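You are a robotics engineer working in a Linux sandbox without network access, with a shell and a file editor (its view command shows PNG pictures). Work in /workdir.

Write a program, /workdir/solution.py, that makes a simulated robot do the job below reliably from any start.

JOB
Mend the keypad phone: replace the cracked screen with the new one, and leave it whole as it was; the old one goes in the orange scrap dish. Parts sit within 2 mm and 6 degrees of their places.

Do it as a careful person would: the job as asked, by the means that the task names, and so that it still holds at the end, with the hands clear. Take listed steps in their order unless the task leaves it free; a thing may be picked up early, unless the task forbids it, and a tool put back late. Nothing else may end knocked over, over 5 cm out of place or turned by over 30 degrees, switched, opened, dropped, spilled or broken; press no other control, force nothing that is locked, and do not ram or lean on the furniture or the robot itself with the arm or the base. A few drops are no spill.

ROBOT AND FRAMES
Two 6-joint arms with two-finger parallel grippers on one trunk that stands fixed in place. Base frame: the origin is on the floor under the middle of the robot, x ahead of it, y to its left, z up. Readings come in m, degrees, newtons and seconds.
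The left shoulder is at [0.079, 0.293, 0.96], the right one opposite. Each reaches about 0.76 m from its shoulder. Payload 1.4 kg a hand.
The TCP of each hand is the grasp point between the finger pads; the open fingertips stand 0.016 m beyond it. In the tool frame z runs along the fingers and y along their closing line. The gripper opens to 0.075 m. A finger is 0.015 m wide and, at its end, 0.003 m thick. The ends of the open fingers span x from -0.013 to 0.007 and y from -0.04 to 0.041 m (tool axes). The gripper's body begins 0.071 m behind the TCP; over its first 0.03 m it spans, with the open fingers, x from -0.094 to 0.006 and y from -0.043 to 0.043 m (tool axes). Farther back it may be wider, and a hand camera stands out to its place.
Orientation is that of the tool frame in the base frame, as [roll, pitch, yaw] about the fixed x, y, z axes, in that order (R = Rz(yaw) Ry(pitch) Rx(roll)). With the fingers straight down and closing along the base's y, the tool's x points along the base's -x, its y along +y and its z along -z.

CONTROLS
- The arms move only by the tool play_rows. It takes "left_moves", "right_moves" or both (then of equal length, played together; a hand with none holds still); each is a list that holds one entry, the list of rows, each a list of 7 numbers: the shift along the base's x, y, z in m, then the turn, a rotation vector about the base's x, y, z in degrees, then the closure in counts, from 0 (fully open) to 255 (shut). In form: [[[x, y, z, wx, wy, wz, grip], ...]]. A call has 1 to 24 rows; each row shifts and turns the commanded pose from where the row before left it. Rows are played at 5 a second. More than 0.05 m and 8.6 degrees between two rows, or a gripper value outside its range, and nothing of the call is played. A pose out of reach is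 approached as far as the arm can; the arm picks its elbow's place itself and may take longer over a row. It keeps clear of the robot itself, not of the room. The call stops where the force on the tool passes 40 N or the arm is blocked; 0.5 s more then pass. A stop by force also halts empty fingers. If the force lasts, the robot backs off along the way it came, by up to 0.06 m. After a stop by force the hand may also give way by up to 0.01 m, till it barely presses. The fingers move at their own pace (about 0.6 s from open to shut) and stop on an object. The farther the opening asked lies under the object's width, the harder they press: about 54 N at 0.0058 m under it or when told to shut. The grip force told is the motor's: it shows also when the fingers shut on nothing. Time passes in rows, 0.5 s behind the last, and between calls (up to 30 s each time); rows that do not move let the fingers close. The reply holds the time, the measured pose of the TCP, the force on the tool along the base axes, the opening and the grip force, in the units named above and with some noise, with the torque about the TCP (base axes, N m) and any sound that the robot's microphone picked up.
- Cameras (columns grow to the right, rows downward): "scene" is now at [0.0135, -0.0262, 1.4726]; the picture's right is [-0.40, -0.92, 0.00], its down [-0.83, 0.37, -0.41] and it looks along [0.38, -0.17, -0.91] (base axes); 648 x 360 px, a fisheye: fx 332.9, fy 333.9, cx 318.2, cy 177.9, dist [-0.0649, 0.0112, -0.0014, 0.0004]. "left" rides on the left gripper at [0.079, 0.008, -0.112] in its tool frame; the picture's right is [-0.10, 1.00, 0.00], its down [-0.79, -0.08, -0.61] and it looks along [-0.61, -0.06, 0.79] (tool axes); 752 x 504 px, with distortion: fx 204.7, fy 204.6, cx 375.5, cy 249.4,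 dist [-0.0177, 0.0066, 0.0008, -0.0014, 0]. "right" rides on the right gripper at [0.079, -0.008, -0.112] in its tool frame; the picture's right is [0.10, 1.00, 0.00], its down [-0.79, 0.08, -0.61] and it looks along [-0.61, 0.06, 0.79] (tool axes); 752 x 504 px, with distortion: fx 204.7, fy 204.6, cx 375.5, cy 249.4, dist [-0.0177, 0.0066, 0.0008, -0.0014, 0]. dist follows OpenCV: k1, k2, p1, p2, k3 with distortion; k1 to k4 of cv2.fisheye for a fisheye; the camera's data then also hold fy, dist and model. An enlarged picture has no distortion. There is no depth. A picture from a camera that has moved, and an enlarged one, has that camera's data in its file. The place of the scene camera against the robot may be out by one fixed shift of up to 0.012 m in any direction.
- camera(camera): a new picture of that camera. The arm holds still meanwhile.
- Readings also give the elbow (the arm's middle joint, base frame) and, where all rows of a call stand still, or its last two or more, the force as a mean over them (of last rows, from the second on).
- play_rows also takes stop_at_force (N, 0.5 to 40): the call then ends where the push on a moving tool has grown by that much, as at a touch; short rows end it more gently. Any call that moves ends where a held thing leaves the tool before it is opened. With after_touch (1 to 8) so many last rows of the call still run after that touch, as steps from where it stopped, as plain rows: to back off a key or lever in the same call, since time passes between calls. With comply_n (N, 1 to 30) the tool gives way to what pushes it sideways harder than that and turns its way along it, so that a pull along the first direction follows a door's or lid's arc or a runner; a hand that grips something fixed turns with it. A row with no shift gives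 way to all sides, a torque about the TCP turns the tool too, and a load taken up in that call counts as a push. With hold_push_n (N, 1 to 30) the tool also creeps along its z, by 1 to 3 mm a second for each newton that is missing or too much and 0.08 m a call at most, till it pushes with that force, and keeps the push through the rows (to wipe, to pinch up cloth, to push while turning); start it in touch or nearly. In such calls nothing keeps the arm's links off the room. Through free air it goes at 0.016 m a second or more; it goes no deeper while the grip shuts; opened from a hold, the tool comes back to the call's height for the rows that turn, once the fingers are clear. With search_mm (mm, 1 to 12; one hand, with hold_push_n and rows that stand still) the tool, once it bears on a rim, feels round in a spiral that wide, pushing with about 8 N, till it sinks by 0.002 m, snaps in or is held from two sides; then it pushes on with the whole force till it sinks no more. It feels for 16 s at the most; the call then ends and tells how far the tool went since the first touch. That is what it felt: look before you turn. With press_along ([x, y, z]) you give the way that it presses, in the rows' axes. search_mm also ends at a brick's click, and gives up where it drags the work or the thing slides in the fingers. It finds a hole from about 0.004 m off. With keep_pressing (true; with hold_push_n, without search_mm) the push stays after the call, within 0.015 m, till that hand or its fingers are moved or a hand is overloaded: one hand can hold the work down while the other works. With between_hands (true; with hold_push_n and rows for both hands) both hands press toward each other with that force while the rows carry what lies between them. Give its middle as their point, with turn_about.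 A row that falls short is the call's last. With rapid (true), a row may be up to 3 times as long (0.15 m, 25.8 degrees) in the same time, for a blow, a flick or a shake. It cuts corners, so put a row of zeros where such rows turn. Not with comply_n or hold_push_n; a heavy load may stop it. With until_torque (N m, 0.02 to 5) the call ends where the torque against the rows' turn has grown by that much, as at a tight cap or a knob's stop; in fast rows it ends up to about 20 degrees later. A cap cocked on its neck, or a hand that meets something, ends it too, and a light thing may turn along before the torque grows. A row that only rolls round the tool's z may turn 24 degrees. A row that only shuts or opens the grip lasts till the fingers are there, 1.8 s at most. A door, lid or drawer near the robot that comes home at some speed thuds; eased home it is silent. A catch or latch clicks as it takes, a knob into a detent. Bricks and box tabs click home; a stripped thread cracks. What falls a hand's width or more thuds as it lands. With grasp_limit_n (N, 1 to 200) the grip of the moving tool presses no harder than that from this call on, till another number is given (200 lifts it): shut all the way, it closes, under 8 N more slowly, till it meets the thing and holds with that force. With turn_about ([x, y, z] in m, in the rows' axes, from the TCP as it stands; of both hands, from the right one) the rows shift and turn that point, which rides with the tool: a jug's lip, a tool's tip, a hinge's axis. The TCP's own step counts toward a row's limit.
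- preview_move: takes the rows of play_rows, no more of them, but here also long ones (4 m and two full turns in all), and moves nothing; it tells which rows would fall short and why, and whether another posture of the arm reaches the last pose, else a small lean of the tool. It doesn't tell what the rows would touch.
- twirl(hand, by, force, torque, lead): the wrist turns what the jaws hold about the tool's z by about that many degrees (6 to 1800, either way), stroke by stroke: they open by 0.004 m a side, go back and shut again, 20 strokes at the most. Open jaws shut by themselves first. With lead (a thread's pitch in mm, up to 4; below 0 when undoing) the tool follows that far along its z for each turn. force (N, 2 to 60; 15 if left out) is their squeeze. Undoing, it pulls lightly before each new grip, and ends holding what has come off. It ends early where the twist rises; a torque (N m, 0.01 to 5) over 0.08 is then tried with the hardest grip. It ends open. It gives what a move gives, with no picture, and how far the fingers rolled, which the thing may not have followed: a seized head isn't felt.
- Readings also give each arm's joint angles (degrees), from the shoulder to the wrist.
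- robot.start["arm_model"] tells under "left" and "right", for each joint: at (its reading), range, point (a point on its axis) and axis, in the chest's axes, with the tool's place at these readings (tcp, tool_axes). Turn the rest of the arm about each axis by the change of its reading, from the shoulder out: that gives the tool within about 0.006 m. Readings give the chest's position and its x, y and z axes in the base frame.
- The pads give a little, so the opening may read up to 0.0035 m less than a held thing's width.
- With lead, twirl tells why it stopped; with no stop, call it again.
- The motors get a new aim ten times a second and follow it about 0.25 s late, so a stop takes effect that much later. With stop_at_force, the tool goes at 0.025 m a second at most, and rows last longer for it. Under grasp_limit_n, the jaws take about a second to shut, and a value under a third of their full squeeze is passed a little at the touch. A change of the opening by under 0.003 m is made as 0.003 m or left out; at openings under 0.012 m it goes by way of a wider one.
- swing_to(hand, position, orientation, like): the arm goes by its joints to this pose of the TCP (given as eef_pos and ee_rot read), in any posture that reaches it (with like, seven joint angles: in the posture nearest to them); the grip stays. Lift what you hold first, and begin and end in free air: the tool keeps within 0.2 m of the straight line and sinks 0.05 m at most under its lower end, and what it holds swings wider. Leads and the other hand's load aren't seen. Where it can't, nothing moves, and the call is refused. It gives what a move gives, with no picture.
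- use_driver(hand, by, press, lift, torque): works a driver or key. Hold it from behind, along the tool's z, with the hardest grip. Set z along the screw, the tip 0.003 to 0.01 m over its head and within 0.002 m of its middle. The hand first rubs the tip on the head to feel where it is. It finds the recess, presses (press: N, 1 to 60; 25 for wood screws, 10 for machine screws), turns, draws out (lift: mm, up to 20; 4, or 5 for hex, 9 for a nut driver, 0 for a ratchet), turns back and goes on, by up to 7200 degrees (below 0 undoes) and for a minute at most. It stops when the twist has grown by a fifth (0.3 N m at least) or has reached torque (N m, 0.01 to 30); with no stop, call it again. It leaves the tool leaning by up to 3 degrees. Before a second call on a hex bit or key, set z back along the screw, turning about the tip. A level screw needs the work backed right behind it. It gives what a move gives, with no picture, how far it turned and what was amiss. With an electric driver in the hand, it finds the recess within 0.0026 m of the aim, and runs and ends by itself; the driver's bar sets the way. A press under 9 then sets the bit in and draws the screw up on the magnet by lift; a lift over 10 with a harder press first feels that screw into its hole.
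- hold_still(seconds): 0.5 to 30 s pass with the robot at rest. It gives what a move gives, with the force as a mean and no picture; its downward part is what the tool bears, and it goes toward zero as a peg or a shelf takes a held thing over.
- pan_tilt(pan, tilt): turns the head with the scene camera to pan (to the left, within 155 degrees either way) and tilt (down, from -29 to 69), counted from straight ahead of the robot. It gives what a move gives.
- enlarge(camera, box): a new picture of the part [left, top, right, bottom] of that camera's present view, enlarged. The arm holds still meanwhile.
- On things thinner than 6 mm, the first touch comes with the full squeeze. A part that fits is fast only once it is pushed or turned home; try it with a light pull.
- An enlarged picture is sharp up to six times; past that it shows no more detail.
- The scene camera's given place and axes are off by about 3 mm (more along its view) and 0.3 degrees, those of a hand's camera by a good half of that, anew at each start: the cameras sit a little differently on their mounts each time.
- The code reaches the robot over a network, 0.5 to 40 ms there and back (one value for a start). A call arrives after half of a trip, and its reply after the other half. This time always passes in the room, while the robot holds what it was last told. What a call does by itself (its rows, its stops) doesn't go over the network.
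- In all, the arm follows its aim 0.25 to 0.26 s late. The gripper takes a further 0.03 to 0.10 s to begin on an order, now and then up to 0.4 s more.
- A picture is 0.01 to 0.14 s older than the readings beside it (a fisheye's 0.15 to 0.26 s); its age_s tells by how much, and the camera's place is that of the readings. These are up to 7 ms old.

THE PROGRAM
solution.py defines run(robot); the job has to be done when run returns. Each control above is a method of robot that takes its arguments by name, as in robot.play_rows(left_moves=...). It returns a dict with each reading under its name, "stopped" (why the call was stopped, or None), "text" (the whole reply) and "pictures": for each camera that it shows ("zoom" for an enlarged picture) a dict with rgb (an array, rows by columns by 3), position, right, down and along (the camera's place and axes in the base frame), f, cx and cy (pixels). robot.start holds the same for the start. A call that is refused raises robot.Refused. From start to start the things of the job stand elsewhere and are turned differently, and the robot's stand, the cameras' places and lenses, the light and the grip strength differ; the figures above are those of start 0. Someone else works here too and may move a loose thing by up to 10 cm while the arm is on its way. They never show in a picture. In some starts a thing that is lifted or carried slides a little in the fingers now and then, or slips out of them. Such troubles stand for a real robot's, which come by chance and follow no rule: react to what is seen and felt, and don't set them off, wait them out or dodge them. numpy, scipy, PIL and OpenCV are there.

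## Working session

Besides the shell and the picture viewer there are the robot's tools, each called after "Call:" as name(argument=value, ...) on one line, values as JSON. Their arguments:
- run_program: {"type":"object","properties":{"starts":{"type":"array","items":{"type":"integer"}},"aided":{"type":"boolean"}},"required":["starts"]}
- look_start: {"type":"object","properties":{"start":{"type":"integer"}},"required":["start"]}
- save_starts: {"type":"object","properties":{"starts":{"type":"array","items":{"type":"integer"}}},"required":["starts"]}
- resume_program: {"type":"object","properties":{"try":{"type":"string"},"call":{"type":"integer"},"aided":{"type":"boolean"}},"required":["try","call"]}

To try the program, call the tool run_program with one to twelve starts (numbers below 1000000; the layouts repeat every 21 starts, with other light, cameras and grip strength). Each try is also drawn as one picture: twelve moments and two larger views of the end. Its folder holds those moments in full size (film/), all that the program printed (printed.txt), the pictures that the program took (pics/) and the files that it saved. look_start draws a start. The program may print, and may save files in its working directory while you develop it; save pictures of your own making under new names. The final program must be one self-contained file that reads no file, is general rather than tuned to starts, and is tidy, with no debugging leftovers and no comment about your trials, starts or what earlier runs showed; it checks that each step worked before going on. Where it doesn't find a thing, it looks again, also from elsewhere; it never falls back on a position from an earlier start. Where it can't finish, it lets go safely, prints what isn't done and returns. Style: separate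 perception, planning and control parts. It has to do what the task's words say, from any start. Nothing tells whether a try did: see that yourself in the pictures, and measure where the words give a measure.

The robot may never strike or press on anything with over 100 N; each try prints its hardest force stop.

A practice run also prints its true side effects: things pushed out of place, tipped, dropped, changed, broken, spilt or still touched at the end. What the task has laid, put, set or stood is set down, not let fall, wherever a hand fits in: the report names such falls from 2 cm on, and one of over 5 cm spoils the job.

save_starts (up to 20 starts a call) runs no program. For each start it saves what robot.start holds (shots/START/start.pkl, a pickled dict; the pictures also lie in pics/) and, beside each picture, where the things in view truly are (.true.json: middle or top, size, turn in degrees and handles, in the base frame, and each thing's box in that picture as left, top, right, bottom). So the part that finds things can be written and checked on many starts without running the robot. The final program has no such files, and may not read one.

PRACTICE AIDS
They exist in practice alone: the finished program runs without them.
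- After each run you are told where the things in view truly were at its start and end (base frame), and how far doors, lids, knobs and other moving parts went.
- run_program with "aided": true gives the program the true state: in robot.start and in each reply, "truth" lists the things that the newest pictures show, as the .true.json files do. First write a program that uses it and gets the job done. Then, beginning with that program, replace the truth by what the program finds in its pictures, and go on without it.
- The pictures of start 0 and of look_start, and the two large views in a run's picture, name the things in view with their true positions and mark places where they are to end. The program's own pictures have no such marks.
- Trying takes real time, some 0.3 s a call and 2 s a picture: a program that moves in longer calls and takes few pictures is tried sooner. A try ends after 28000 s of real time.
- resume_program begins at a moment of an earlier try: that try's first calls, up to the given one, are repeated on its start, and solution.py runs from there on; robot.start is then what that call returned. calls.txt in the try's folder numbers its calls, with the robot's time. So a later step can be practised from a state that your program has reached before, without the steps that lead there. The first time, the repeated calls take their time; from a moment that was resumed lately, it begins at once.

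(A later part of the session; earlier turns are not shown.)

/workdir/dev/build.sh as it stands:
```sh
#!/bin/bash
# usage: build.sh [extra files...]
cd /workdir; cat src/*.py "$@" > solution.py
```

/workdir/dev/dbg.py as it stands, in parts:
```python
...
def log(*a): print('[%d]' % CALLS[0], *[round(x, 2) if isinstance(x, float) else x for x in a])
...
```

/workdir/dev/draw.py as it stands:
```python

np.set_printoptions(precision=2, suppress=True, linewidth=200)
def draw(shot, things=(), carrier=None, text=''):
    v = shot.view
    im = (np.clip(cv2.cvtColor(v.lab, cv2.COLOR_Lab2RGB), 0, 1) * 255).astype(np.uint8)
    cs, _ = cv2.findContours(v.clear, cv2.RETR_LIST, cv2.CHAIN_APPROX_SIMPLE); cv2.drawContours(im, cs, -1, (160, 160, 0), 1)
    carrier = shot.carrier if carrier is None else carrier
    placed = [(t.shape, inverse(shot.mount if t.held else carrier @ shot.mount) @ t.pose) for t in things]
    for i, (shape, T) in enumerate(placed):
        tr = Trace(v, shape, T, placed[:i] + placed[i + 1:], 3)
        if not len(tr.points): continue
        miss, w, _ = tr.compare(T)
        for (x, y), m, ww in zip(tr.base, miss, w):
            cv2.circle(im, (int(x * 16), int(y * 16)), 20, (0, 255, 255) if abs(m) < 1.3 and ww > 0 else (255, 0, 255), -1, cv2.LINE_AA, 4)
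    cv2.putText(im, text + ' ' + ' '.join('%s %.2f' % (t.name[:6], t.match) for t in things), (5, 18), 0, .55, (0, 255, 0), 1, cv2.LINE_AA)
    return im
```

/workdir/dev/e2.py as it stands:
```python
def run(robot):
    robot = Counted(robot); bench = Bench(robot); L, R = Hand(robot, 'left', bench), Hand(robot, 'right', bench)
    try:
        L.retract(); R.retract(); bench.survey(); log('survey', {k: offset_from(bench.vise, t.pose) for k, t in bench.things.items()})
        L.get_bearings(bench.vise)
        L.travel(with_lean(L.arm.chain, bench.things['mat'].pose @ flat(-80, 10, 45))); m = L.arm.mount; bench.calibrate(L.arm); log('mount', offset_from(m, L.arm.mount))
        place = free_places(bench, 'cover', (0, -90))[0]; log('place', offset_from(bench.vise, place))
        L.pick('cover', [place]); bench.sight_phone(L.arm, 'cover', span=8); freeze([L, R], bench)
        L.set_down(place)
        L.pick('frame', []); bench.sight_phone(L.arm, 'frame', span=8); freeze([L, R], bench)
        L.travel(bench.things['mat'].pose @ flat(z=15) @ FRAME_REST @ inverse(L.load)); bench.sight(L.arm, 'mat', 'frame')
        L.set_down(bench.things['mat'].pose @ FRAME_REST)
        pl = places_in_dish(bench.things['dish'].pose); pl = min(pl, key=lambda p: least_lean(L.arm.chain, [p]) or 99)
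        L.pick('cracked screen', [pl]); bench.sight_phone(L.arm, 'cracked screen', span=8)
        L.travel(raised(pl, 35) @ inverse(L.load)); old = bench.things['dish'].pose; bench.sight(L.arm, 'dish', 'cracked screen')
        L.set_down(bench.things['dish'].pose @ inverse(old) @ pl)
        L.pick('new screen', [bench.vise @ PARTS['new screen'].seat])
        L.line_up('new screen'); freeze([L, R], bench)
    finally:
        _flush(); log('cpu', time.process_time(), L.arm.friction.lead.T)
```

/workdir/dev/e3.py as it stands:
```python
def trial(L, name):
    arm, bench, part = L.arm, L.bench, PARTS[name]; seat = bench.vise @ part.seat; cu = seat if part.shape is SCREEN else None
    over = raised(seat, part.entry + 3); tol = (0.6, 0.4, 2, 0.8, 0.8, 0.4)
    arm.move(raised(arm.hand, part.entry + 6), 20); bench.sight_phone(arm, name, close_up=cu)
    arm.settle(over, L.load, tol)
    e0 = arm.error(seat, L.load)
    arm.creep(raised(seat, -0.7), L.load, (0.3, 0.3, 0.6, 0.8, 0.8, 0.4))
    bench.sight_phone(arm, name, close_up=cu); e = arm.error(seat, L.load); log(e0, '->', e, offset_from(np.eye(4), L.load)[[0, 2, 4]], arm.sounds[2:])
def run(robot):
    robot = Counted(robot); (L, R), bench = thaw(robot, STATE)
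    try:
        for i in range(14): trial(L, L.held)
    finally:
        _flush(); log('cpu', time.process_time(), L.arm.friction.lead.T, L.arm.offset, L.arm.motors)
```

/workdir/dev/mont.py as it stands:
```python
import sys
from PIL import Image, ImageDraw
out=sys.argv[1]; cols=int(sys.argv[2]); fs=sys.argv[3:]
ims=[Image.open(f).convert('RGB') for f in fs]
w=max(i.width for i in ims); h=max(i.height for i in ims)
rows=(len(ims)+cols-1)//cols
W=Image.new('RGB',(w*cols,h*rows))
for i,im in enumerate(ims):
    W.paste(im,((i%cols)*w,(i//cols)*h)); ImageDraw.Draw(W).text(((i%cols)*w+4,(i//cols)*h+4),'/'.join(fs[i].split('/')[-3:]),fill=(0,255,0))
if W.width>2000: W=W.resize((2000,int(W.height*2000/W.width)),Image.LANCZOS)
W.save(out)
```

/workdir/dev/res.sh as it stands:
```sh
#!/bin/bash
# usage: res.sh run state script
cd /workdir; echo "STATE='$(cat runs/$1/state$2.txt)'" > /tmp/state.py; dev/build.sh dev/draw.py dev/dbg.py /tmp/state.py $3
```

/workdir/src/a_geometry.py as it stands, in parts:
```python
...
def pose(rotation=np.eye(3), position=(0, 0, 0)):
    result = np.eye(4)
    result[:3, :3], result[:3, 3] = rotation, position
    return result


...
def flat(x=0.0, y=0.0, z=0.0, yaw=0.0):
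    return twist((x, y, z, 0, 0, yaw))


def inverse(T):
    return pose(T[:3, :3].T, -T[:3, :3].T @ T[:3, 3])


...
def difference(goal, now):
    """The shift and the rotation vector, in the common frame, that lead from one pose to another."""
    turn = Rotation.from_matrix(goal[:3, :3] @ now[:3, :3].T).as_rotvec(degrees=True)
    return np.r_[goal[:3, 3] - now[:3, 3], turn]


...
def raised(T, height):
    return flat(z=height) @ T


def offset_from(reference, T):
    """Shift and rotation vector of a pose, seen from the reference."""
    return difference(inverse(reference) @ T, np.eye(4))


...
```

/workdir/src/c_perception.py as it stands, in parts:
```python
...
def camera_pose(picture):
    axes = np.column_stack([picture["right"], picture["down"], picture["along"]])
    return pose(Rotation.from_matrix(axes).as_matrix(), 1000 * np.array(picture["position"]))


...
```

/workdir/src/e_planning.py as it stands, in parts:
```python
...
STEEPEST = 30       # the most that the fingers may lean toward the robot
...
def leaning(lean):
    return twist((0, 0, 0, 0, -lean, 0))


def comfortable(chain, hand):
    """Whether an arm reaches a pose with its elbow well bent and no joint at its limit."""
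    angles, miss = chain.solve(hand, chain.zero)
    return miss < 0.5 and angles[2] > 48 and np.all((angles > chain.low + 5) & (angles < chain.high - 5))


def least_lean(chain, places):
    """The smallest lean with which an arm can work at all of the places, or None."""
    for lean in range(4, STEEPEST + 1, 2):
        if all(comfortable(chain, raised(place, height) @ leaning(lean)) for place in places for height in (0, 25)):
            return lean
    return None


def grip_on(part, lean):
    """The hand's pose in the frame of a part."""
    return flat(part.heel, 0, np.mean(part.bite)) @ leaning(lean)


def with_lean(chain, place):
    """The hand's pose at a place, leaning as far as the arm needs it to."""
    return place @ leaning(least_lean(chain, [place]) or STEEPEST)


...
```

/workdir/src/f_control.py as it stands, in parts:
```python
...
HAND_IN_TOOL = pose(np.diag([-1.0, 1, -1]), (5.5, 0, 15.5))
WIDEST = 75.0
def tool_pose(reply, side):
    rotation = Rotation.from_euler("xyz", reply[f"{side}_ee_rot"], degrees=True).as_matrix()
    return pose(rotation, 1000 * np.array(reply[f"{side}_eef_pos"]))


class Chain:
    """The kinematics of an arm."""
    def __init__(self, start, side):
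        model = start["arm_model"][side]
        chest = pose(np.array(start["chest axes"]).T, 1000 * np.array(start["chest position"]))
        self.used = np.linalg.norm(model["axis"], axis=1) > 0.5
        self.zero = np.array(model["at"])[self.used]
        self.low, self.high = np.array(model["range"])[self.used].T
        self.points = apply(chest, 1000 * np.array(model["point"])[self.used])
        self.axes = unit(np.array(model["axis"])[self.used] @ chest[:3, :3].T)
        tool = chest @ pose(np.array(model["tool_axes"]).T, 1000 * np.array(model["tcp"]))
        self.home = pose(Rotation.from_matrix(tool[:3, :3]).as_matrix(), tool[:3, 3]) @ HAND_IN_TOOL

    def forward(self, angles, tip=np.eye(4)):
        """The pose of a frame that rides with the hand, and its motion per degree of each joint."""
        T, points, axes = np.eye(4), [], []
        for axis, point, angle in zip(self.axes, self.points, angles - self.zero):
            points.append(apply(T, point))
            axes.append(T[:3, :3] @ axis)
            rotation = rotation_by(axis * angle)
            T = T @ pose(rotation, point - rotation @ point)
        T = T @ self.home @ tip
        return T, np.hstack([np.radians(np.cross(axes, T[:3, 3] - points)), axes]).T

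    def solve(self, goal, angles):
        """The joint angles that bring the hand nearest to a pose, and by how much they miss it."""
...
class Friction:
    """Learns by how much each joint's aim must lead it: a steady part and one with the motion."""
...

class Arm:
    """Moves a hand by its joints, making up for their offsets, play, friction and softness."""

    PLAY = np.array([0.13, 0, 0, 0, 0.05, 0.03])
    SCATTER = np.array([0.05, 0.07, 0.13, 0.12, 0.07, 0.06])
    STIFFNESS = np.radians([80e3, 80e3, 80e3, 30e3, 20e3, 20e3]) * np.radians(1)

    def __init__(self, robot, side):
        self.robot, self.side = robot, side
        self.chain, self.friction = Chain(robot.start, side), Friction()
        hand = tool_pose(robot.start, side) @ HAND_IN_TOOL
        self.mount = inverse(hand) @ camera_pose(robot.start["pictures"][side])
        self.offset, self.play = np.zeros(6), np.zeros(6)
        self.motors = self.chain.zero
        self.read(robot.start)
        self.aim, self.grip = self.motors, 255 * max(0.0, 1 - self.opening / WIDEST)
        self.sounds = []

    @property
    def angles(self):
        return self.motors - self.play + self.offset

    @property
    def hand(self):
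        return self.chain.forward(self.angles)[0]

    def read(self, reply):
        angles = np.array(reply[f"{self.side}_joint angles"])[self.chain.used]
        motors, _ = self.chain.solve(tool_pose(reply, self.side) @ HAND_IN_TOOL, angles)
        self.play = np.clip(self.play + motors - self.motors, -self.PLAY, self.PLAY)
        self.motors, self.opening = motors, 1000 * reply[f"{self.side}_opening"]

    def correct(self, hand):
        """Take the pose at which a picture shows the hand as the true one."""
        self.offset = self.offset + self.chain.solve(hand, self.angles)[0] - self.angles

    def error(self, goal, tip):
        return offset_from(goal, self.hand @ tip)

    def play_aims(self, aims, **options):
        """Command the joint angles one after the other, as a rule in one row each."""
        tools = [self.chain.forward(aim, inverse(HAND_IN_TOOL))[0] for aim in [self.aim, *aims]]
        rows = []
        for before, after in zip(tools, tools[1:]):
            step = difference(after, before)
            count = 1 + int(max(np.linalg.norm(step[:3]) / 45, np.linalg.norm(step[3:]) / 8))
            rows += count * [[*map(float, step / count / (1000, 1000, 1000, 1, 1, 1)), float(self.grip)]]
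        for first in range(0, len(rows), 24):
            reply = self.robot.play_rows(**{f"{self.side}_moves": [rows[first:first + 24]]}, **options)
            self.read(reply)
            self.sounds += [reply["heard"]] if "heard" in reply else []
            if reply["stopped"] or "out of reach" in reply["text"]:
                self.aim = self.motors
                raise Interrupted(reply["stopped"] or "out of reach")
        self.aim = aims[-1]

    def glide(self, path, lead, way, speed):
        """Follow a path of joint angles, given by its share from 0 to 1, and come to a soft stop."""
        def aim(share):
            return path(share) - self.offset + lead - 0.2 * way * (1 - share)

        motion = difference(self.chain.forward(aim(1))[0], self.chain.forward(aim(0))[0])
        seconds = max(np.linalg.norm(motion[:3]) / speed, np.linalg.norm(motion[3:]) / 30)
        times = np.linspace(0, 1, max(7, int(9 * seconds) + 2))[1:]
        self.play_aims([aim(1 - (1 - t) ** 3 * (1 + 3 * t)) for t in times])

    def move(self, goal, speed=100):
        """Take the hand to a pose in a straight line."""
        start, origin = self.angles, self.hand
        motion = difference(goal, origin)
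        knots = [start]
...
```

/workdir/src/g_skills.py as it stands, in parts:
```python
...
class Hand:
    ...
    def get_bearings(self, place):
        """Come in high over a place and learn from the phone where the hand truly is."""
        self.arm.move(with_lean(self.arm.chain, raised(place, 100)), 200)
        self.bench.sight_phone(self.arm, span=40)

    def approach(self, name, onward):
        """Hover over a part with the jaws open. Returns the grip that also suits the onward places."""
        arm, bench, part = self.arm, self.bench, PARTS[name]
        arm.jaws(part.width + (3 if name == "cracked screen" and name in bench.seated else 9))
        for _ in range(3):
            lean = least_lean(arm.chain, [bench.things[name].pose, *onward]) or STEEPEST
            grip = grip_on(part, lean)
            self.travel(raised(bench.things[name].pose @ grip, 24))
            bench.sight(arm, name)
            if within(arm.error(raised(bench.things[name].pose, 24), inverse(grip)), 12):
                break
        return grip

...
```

```bash
cd /workdir; python3 - <<'E'
s=open('src/f_control.py').read()
a=s.index('class Arm'); 
s=s[:a]+'''class Arm:
    """Moves a hand by its joints, making up for their offsets, play, friction and softness."""

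    PLAY = np.array([0.13, 0, 0, 0, 0.05, 0.03])
    SCATTER = np.array([0.05, 0.07, 0.13, 0.12, 0.07, 0.06])
    STIFFNESS = np.radians([80e3, 80e3, 80e3, 30e3, 20e3, 20e3]) * np.radians(1)
    DOUBT = np.array([2, 2, 2, 2, 2, 2, 6, 6, 6]) ** 2     # of the joints' offsets and the base's shift

    def __init__(self, robot, side):
        self.robot, self.side = robot, side
        self.chain, self.friction = Chain(robot.start, side), Friction()
        hand = tool_pose(robot.start, side) @ HAND_IN_TOOL
        self.mount = inverse(hand) @ camera_pose(robot.start["pictures"][side])
        self.offset, self.play = np.zeros(6), np.zeros(6)
        self.motors = self.chain.zero
        self.read(robot.start)
        self.aim, self.unsent = self.motors, np.zeros(6)
        self.grip, self.sounds = 255 * max(0.0, 1 - self.opening / WIDEST), []

    @property
    def angles(self):
        return self.motors - self.play + self.offset

    @property
    def hand(self):
        return self.chain.forward(self.angles)[0]

    def read(self, reply):
        angles = np.array(reply[f"{self.side}_joint angles"])[self.chain.used]
        motors, _ = self.chain.solve(flat(*self.chain.shift) @ tool_pose(reply, self.side) @ HAND_IN_TOOL, angles)
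        self.play = np.clip(self.play + motors - self.motors, -self.PLAY, self.PLAY)
        self.motors, self.opening = motors, 1000 * reply[f"{self.side}_opening"]

    def correct(self, hand):
        """Take the pose at which a picture shows the hand as the true one."""
        for _ in range(4):
            T, jacobian = self.chain.forward(self.angles)
            effect = np.hstack([jacobian, np.eye(6, 3)])
            spread = effect * self.DOUBT
            change = spread.T @ np.linalg.solve(spread @ effect.T, difference(hand, T))
            self.offset, self.chain.shift = self.offset + change[:6], self.chain.shift + change[6:]

    def error(self, goal, tip):
        return offset_from(goal, self.hand @ tip)

    def rows_to(self, aims):
        """Rows that lead through the aims. The robot takes them in steps of 0.1 mm and 0.01 degrees."""
        tools = [self.chain.forward(aim, inverse(HAND_IN_TOOL))[0] for aim in [self.aim, *aims]]
        rows = []
        for before, after in zip(tools, tools[1:]):
            motion = difference(after, before)
            count = 1 + int(max(np.linalg.norm(motion[:3]) / 45, np.linalg.norm(motion[3:]) / 8))
            for _ in range(count):
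                due = self.unsent + motion / count
                step = np.r_[due[:3].round(1), due[3:].round(2)]
                self.unsent = due - step
                rows.append([*(step[:3] / 1000).tolist(), *step[3:].tolist(), float(self.grip)])
        return rows

    def play_aims(self, aims, **options):
        """Command the joint angles one after the other, as a rule in one row each."""
        rows = self.rows_to(aims)
'''+s[s.index('        for first in range(0, len(rows), 24):'):]
s=s.replace('''        self.home = pose(Rotation.from_matrix(tool[:3, :3]).as_matrix(), tool[:3, 3]) @ HAND_IN_TOOL
''','''        self.home = pose(Rotation.from_matrix(tool[:3, :3]).as_matrix(), tool[:3, 3]) @ HAND_IN_TOOL
        self.shift = np.zeros(3)
''')
s=s.replace('''        return T, np.hstack([np.radians(np.cross(axes, T[:3, 3] - points)), axes]).T''','''        jacobian = np.hstack([np.radians(np.cross(axes, T[:3, 3] - points)), axes]).T
        return pose(T[:3, :3], T[:3, 3] + self.shift), jacobian''')
open('src/f_control.py','w').write(s)
s=open('src/e_planning.py').read()
a=s.index('def comfortable'); b=s.index('def grip_on')
s=s[:a]+'''def elbow_at(chain, hand):
    """How far an arm's elbow is bent at a pose; 0 if that is out of reach or at a joint's limit."""
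    angles, miss = chain.solve(hand, chain.zero)
    return angles[2] if miss < 0.5 and np.all((angles > chain.low + 5) & (angles < chain.high - 5)) else 0


def least_bend(chain, places, lean):
    return min(elbow_at(chain, raised(place, height) @ leaning(lean)) for place in places for height in (0, 25))


def best_lean(chain, places):
    """The smallest lean that keeps the elbow well bent at all places: a stretched arm trembles."""
    for lean in range(4, STEEPEST, 2):
        if least_bend(chain, places, lean) > 72:
            return lean
    return STEEPEST


def reaches(chain, places):
    return least_bend(chain, places, best_lean(chain, places)) > 42


'''+s[b:]
s=s.replace('leaning(least_lean(chain, [place]) or STEEPEST)','leaning(best_lean(chain, [place]))')
open('src/e_planning.py','w').write(s)
s=open('src/g_skills.py').read()
s=s.replace('least_lean(arm.chain, [bench.things[name].pose, *onward]) or STEEPEST','best_lean(arm.chain, [bench.things[name].pose, *onward])')
open('src/g_skills.py','w').write(s)
s=open('dev/e2.py').read()
s=s.replace("key=lambda p: least_lean(L.arm.chain, [p]) or 99","key=lambda p: best_lean(L.arm.chain, [p])").replace("L.get_bearings(bench.vise)","L.get_bearings(bench.vise); log(L.arm.offset, L.arm.chain.shift)").replace("L.arm.friction.lead.T)","L.arm.friction.lead.T, L.arm.offset, L.arm.chain.shift, L.arm.motors)")
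open('dev/e2.py','w').write(s)
E
dev/build.sh dev/draw.py dev/dbg.py dev/e2.py
```

```text
(no output)
```

Call:
run_program(starts=[0])

```text
start 0: the program ran to its end; ended at 158 s after 109 calls; force stops 0; side effects: keypad screen is still touched; picture: runs/029_start0/film.png
truly, at the start (base frame, m): new screen middle [0.539, 0.177, 0.766], turned -92.0 degrees; keypad middle [0.488, 0.1, 0.786], turned -90.0 degrees; front cover middle [0.515, 0.1, 0.784], turned -90.0 degrees; cracked screen middle [0.542, 0.1, 0.783], turned -90.0 degrees; orange scrap dish top [0.515, -0.026, 0.754], turned -92.0 degrees; scrap dish middle [0.515, -0.026, 0.76], turned -92.0 degrees; screen rest middle [0.483, 0.213, 0.757], turned -92.0 degrees
truly, at the end (base frame, m): new screen middle [0.542, 0.1, 0.788], turned -90.0 degrees; keypad middle [0.491, 0.243, 0.769], turned -92.0 degrees; screen frame middle [0.518, 0.242, 0.766], turned -92.0 degrees; front cover middle [0.418, -0.021, 0.754], turned 180.0 degrees; cracked screen middle [0.518, -0.027, 0.756], turned -93.0 degrees; orange scrap dish top [0.515, -0.026, 0.754], turned -92.0 degrees; kitchen scale tare button middle [0.634, 0.165, 0.769], slid to -0.0 (shut 0.0, open 0.002); screen rest middle [0.483, 0.213, 0.757], turned -92.0 degrees; scrap dish middle [0.515, -0.026, 0.76], turned -92.0 degrees; kitchen scale middle [0.72, 0.22, 0.759], turned -90.0 degrees; glue tube middle [0.853, -0.098, 0.763], turned -123.0 degrees; scrap parts tub middle [0.91, 0.125, 0.77], turned -90.0 degrees; precision screwdriver middle [0.741, -0.217, 0.758], turned -57.0 degrees; silicone work mat middle [0.778, -0.202, 0.751], turned -90.0 degrees; good parts tub middle [0.91, 0.25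, 0.77], turned -90.0 degrees; tweezers middle [0.735, -0.281, 0.757], turned 22.0 degrees
truly, parts that move: kitchen scale tare button slides from 0 (shut) to 2 (open) mm: -0 at the start, -0 to -0 on the way, -0 at the end
[6] survey {'cracked screen': array([27. ,  0. , 31.1,  0. ,  0. ,  0. ]), 'frame': array([ 0. ,  0. , 30.3,  0. ,  0. ,  0. ]), 'cover': array([ 0. ,  0. , 30.3,  0. ,  0. ,  0. ]), 'mat': array([-30.13, 113.41,  -0.43,  -0.21,  -0.07,  -2.02]), 'dish': array([   0.72, -124.51,   -0.22,    0.01,    0.2 ,   -2.26]), 'new screen': array([32.09, 79.27,  4.09,  0.04, -0.01, -1.55])}
[8] [ 0.6  -2.29  1.02 -1.5  -1.74  0.03] [-9.32  5.33 -2.91]
[16] mount [-1.12 -0.1  -2.   -0.01  0.01 -0.  ]
[16] place [ -96. -120.    0.    0.    0.  -90.]
[26] grip cover 47.0 1.98 [-0.7   0.58 -1.13  0.14  0.25 -0.11]
[27] lift [ 4.95 -0.47 10.22  0.04  0.12 -0.05] 47.0 ['pop']
[28] frozen
[33] touch [-2.7  -3.92 -1.04 -0.62  0.52 -0.19]
[47] grip frame 42.6 2.77 [-0.46  0.07  0.56 -0.12  0.1   0.11]
[48] lift [ 5.63 -0.12 12.4   0.09  0.2  -0.01] 42.6 ['pop', 'pop']
[49] frozen
[54] touch [-3.39  0.19 -1.99  0.2   0.64 -0.26]
[66] grip cracked screen 33.1 1.9 [-1.17  1.23  0.42  0.    0.52  0.12]
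[67] lift [ 9.22 -1.1  12.28 -0.06 -0.4   0.04] 33.1 ['pop', 'pop']
[72] touch [-1.58 -0.02  0.47  0.08  0.11 -0.01]
[86] grip new screen 33.1 2.84 [1.04 0.41 1.33 0.03 0.25 0.01]
[93] grip new screen 33.1 3.08 [ 2.98 -0.44  1.59  0.04 -0.2  -0.07]
[99] grip new screen 33.1 2.39 [ 1.6  -0.64  0.88  0.02  0.05  0.01]
[100] lift [ 9.72 -1.2  11.68 -0.08 -0.38  0.03] 33.1 ['pop', 'pop']
[105] line up [-1.05 -0.97 -1.53  0.71 -0.33  0.04] [-0.3   0.07 -2.8   0.12 29.98 -0.08]
[107] line up [ 0.78  1.88  1.59 -0.18 -0.18 -0.04] [-0.3   0.06 -2.84  0.18 29.95 -0.06]
[109] line up [-0.04 -0.29  1.17 -0.41 -0.21  0.07] [-0.3   0.08 -2.83  0.16 29.97 -0.06]
[109] frozen
[109] cpu 15.94 [[ 0.08  0.05 -0.31  0.19  0.01  0.13]
 [ 0.27  0.42  0.17  0.21  0.27  0.14]] [ 0.38 -2.26  1.3  -2.17 -1.94 -0.22] [-10.84   6.88  -4.28] [ 25.13  49.81  75.84  29.65 104.07  23.18]
```

```bash
cd /workdir; dev/res.sh 029_start0 109 dev/e3.py
```

```text
(no output)
```

Call:
resume_program(try="029_start0", call=109)

```text
start 0: the program ran to its end; ended at 319 s after 89 calls; force stops 0; side effects: keypad screen is still touched; picture: runs/030_start0/film.png
truly, at the start (base frame, m): new screen middle [0.539, 0.177, 0.766], turned -92.0 degrees; keypad middle [0.488, 0.1, 0.786], turned -90.0 degrees; front cover middle [0.515, 0.1, 0.784], turned -90.0 degrees; cracked screen middle [0.542, 0.1, 0.783], turned -90.0 degrees; orange scrap dish top [0.515, -0.026, 0.754], turned -92.0 degrees; scrap dish middle [0.515, -0.026, 0.76], turned -92.0 degrees; screen rest middle [0.483, 0.213, 0.757], turned -92.0 degrees
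truly, at the end (base frame, m): new screen middle [0.552, 0.1, 0.785], turned -90.0 degrees; keypad middle [0.491, 0.243, 0.769], turned -92.0 degrees; screen frame middle [0.518, 0.242, 0.766], turned -92.0 degrees; front cover middle [0.418, -0.021, 0.754], turned 180.0 degrees; cracked screen middle [0.518, -0.027, 0.756], turned -93.0 degrees; orange scrap dish top [0.515, -0.026, 0.754], turned -92.0 degrees; kitchen scale tare button middle [0.634, 0.165, 0.769], slid to -0.0 (shut 0.0, open 0.002); screen rest middle [0.483, 0.213, 0.757], turned -92.0 degrees; scrap dish middle [0.515, -0.026, 0.76], turned -92.0 degrees; kitchen scale middle [0.72, 0.22, 0.759], turned -90.0 degrees; glue tube middle [0.853, -0.098, 0.763], turned -123.0 degrees; scrap parts tub middle [0.91, 0.125, 0.77], turned -90.0 degrees; precision screwdriver middle [0.741, -0.217, 0.758], turned -57.0 degrees; silicone work mat middle [0.778, -0.202, 0.751], turned -90.0 degrees; good parts tub middle [0.91, 0.25, 0.77], turned -90.0 degrees; tweezers middle [0.735, -0.281, 0.757], turned 22.0 degrees
truly, parts that move: kitchen scale tare button slides from 0 (shut) to 2 (open) mm: -0 at the start, -0 to -0 on the way, -0 at the end
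[114] [ 0.52 -0.21  4.7  -0.12  0.34  0.12] -> [ 1.04 -0.71  1.57 -0.07 -0.77  0.08] [-0.23 -2.75 28.83] []
[119] [-0.59  0.33  4.24  0.18  0.07  0.18] -> [ 0.74 -0.57  2.42  0.12 -0.59  0.05] [-0.2  -2.81 28.79] []
[125] [ 0.21 -0.31  6.23  0.23 -0.3   0.04] -> [-0.15 -0.08  0.42  0.46 -0.15 -0.26] [-0.16 -2.81 28.78] []
[132] [ 0.38 -0.06  4.5   0.52 -0.03  0.15] -> [ 1.24 -0.71  1.9   0.4  -0.23  0.04] [-0.22 -2.76 28.75] []
[137] [-0.49  0.07  4.56  0.58  0.29  0.08] -> [-0.28 -0.3   0.74  0.81  0.53  0.01] [-0.24 -2.76 28.71] []
[144] [-0.23  0.31  6.23  0.73  0.4   0.17] -> [ 0.5  -0.62  2.09  0.62  0.17 -0.03] [-0.22 -2.76 28.55] []
[151] [-0.48 -0.36  4.81  0.66  0.46  0.15] -> [-0.53 -0.87  1.78  0.82  0.03  0.03] [-0.1  -2.8  28.19] []
[159] [-0.01 -0.85  3.7   0.05  0.59 -0.17] -> [-0.11  0.47  1.1   0.48  0.45 -0.07] [-0.1  -2.8  28.12] []
[166] [-0.17 -0.24  4.12  0.55  0.4   0.05] -> [-0.13  0.2   0.75  0.83  0.63  0.12] [-0.12 -2.79 27.95] []
[173] [ 0.06  0.37  4.71  0.26 -0.21  0.01] -> [-0.13  0.17  0.5   0.48  0.04  0.1 ] [-0.09 -2.81 27.95] []
[178] [-0.21  0.09  4.05  0.44  0.53  0.08] -> [-0.68 -0.28  0.73  0.5   0.32  0.04] [-0.11 -2.77 27.85] []
[183] [0.21 0.16 4.8  0.6  0.34 0.19] -> [-0.31 -0.28  0.54  0.8  -0.13 -0.14] [-0.16 -2.59 27.35] []
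[190] [-0.53 -0.06  5.01  0.62  0.27  0.  ] -> [-1.88 -0.05  1.55  0.73  0.77 -0.05] [-1.14 -1.   28.29] []
[198] [ 0.23  0.43  4.02  0.45 -0.1  -0.04] -> [ 4.01  1.64  3.9  -0.12  2.19  0.33] [-3.87  1.53 29.25] []
[198] cpu 3.98 [[-0.   -0.04 -0.14  0.08 -0.16  0.07]
 [ 0.27  0.44  0.15  0.17  0.24  0.15]] [ 0.27 -2.3   1.43 -2.37 -1.96 -0.23] [ 24.39  55.36  65.24  37.96 103.44  23.12]
```

```bash
cd /workdir/runs/030_start0; ls v*.jpg | tail -5; ls pics | tail -4; python3 ../../dev/mont.py /tmp/m.png 3 $(ls v*.jpg | tail -6)
```

```text
v183.jpg
v185.jpg
v190.jpg
v192.jpg
v198.jpg
227_zoom.json
227_zoom.png
234_zoom.json
234_zoom.png
```

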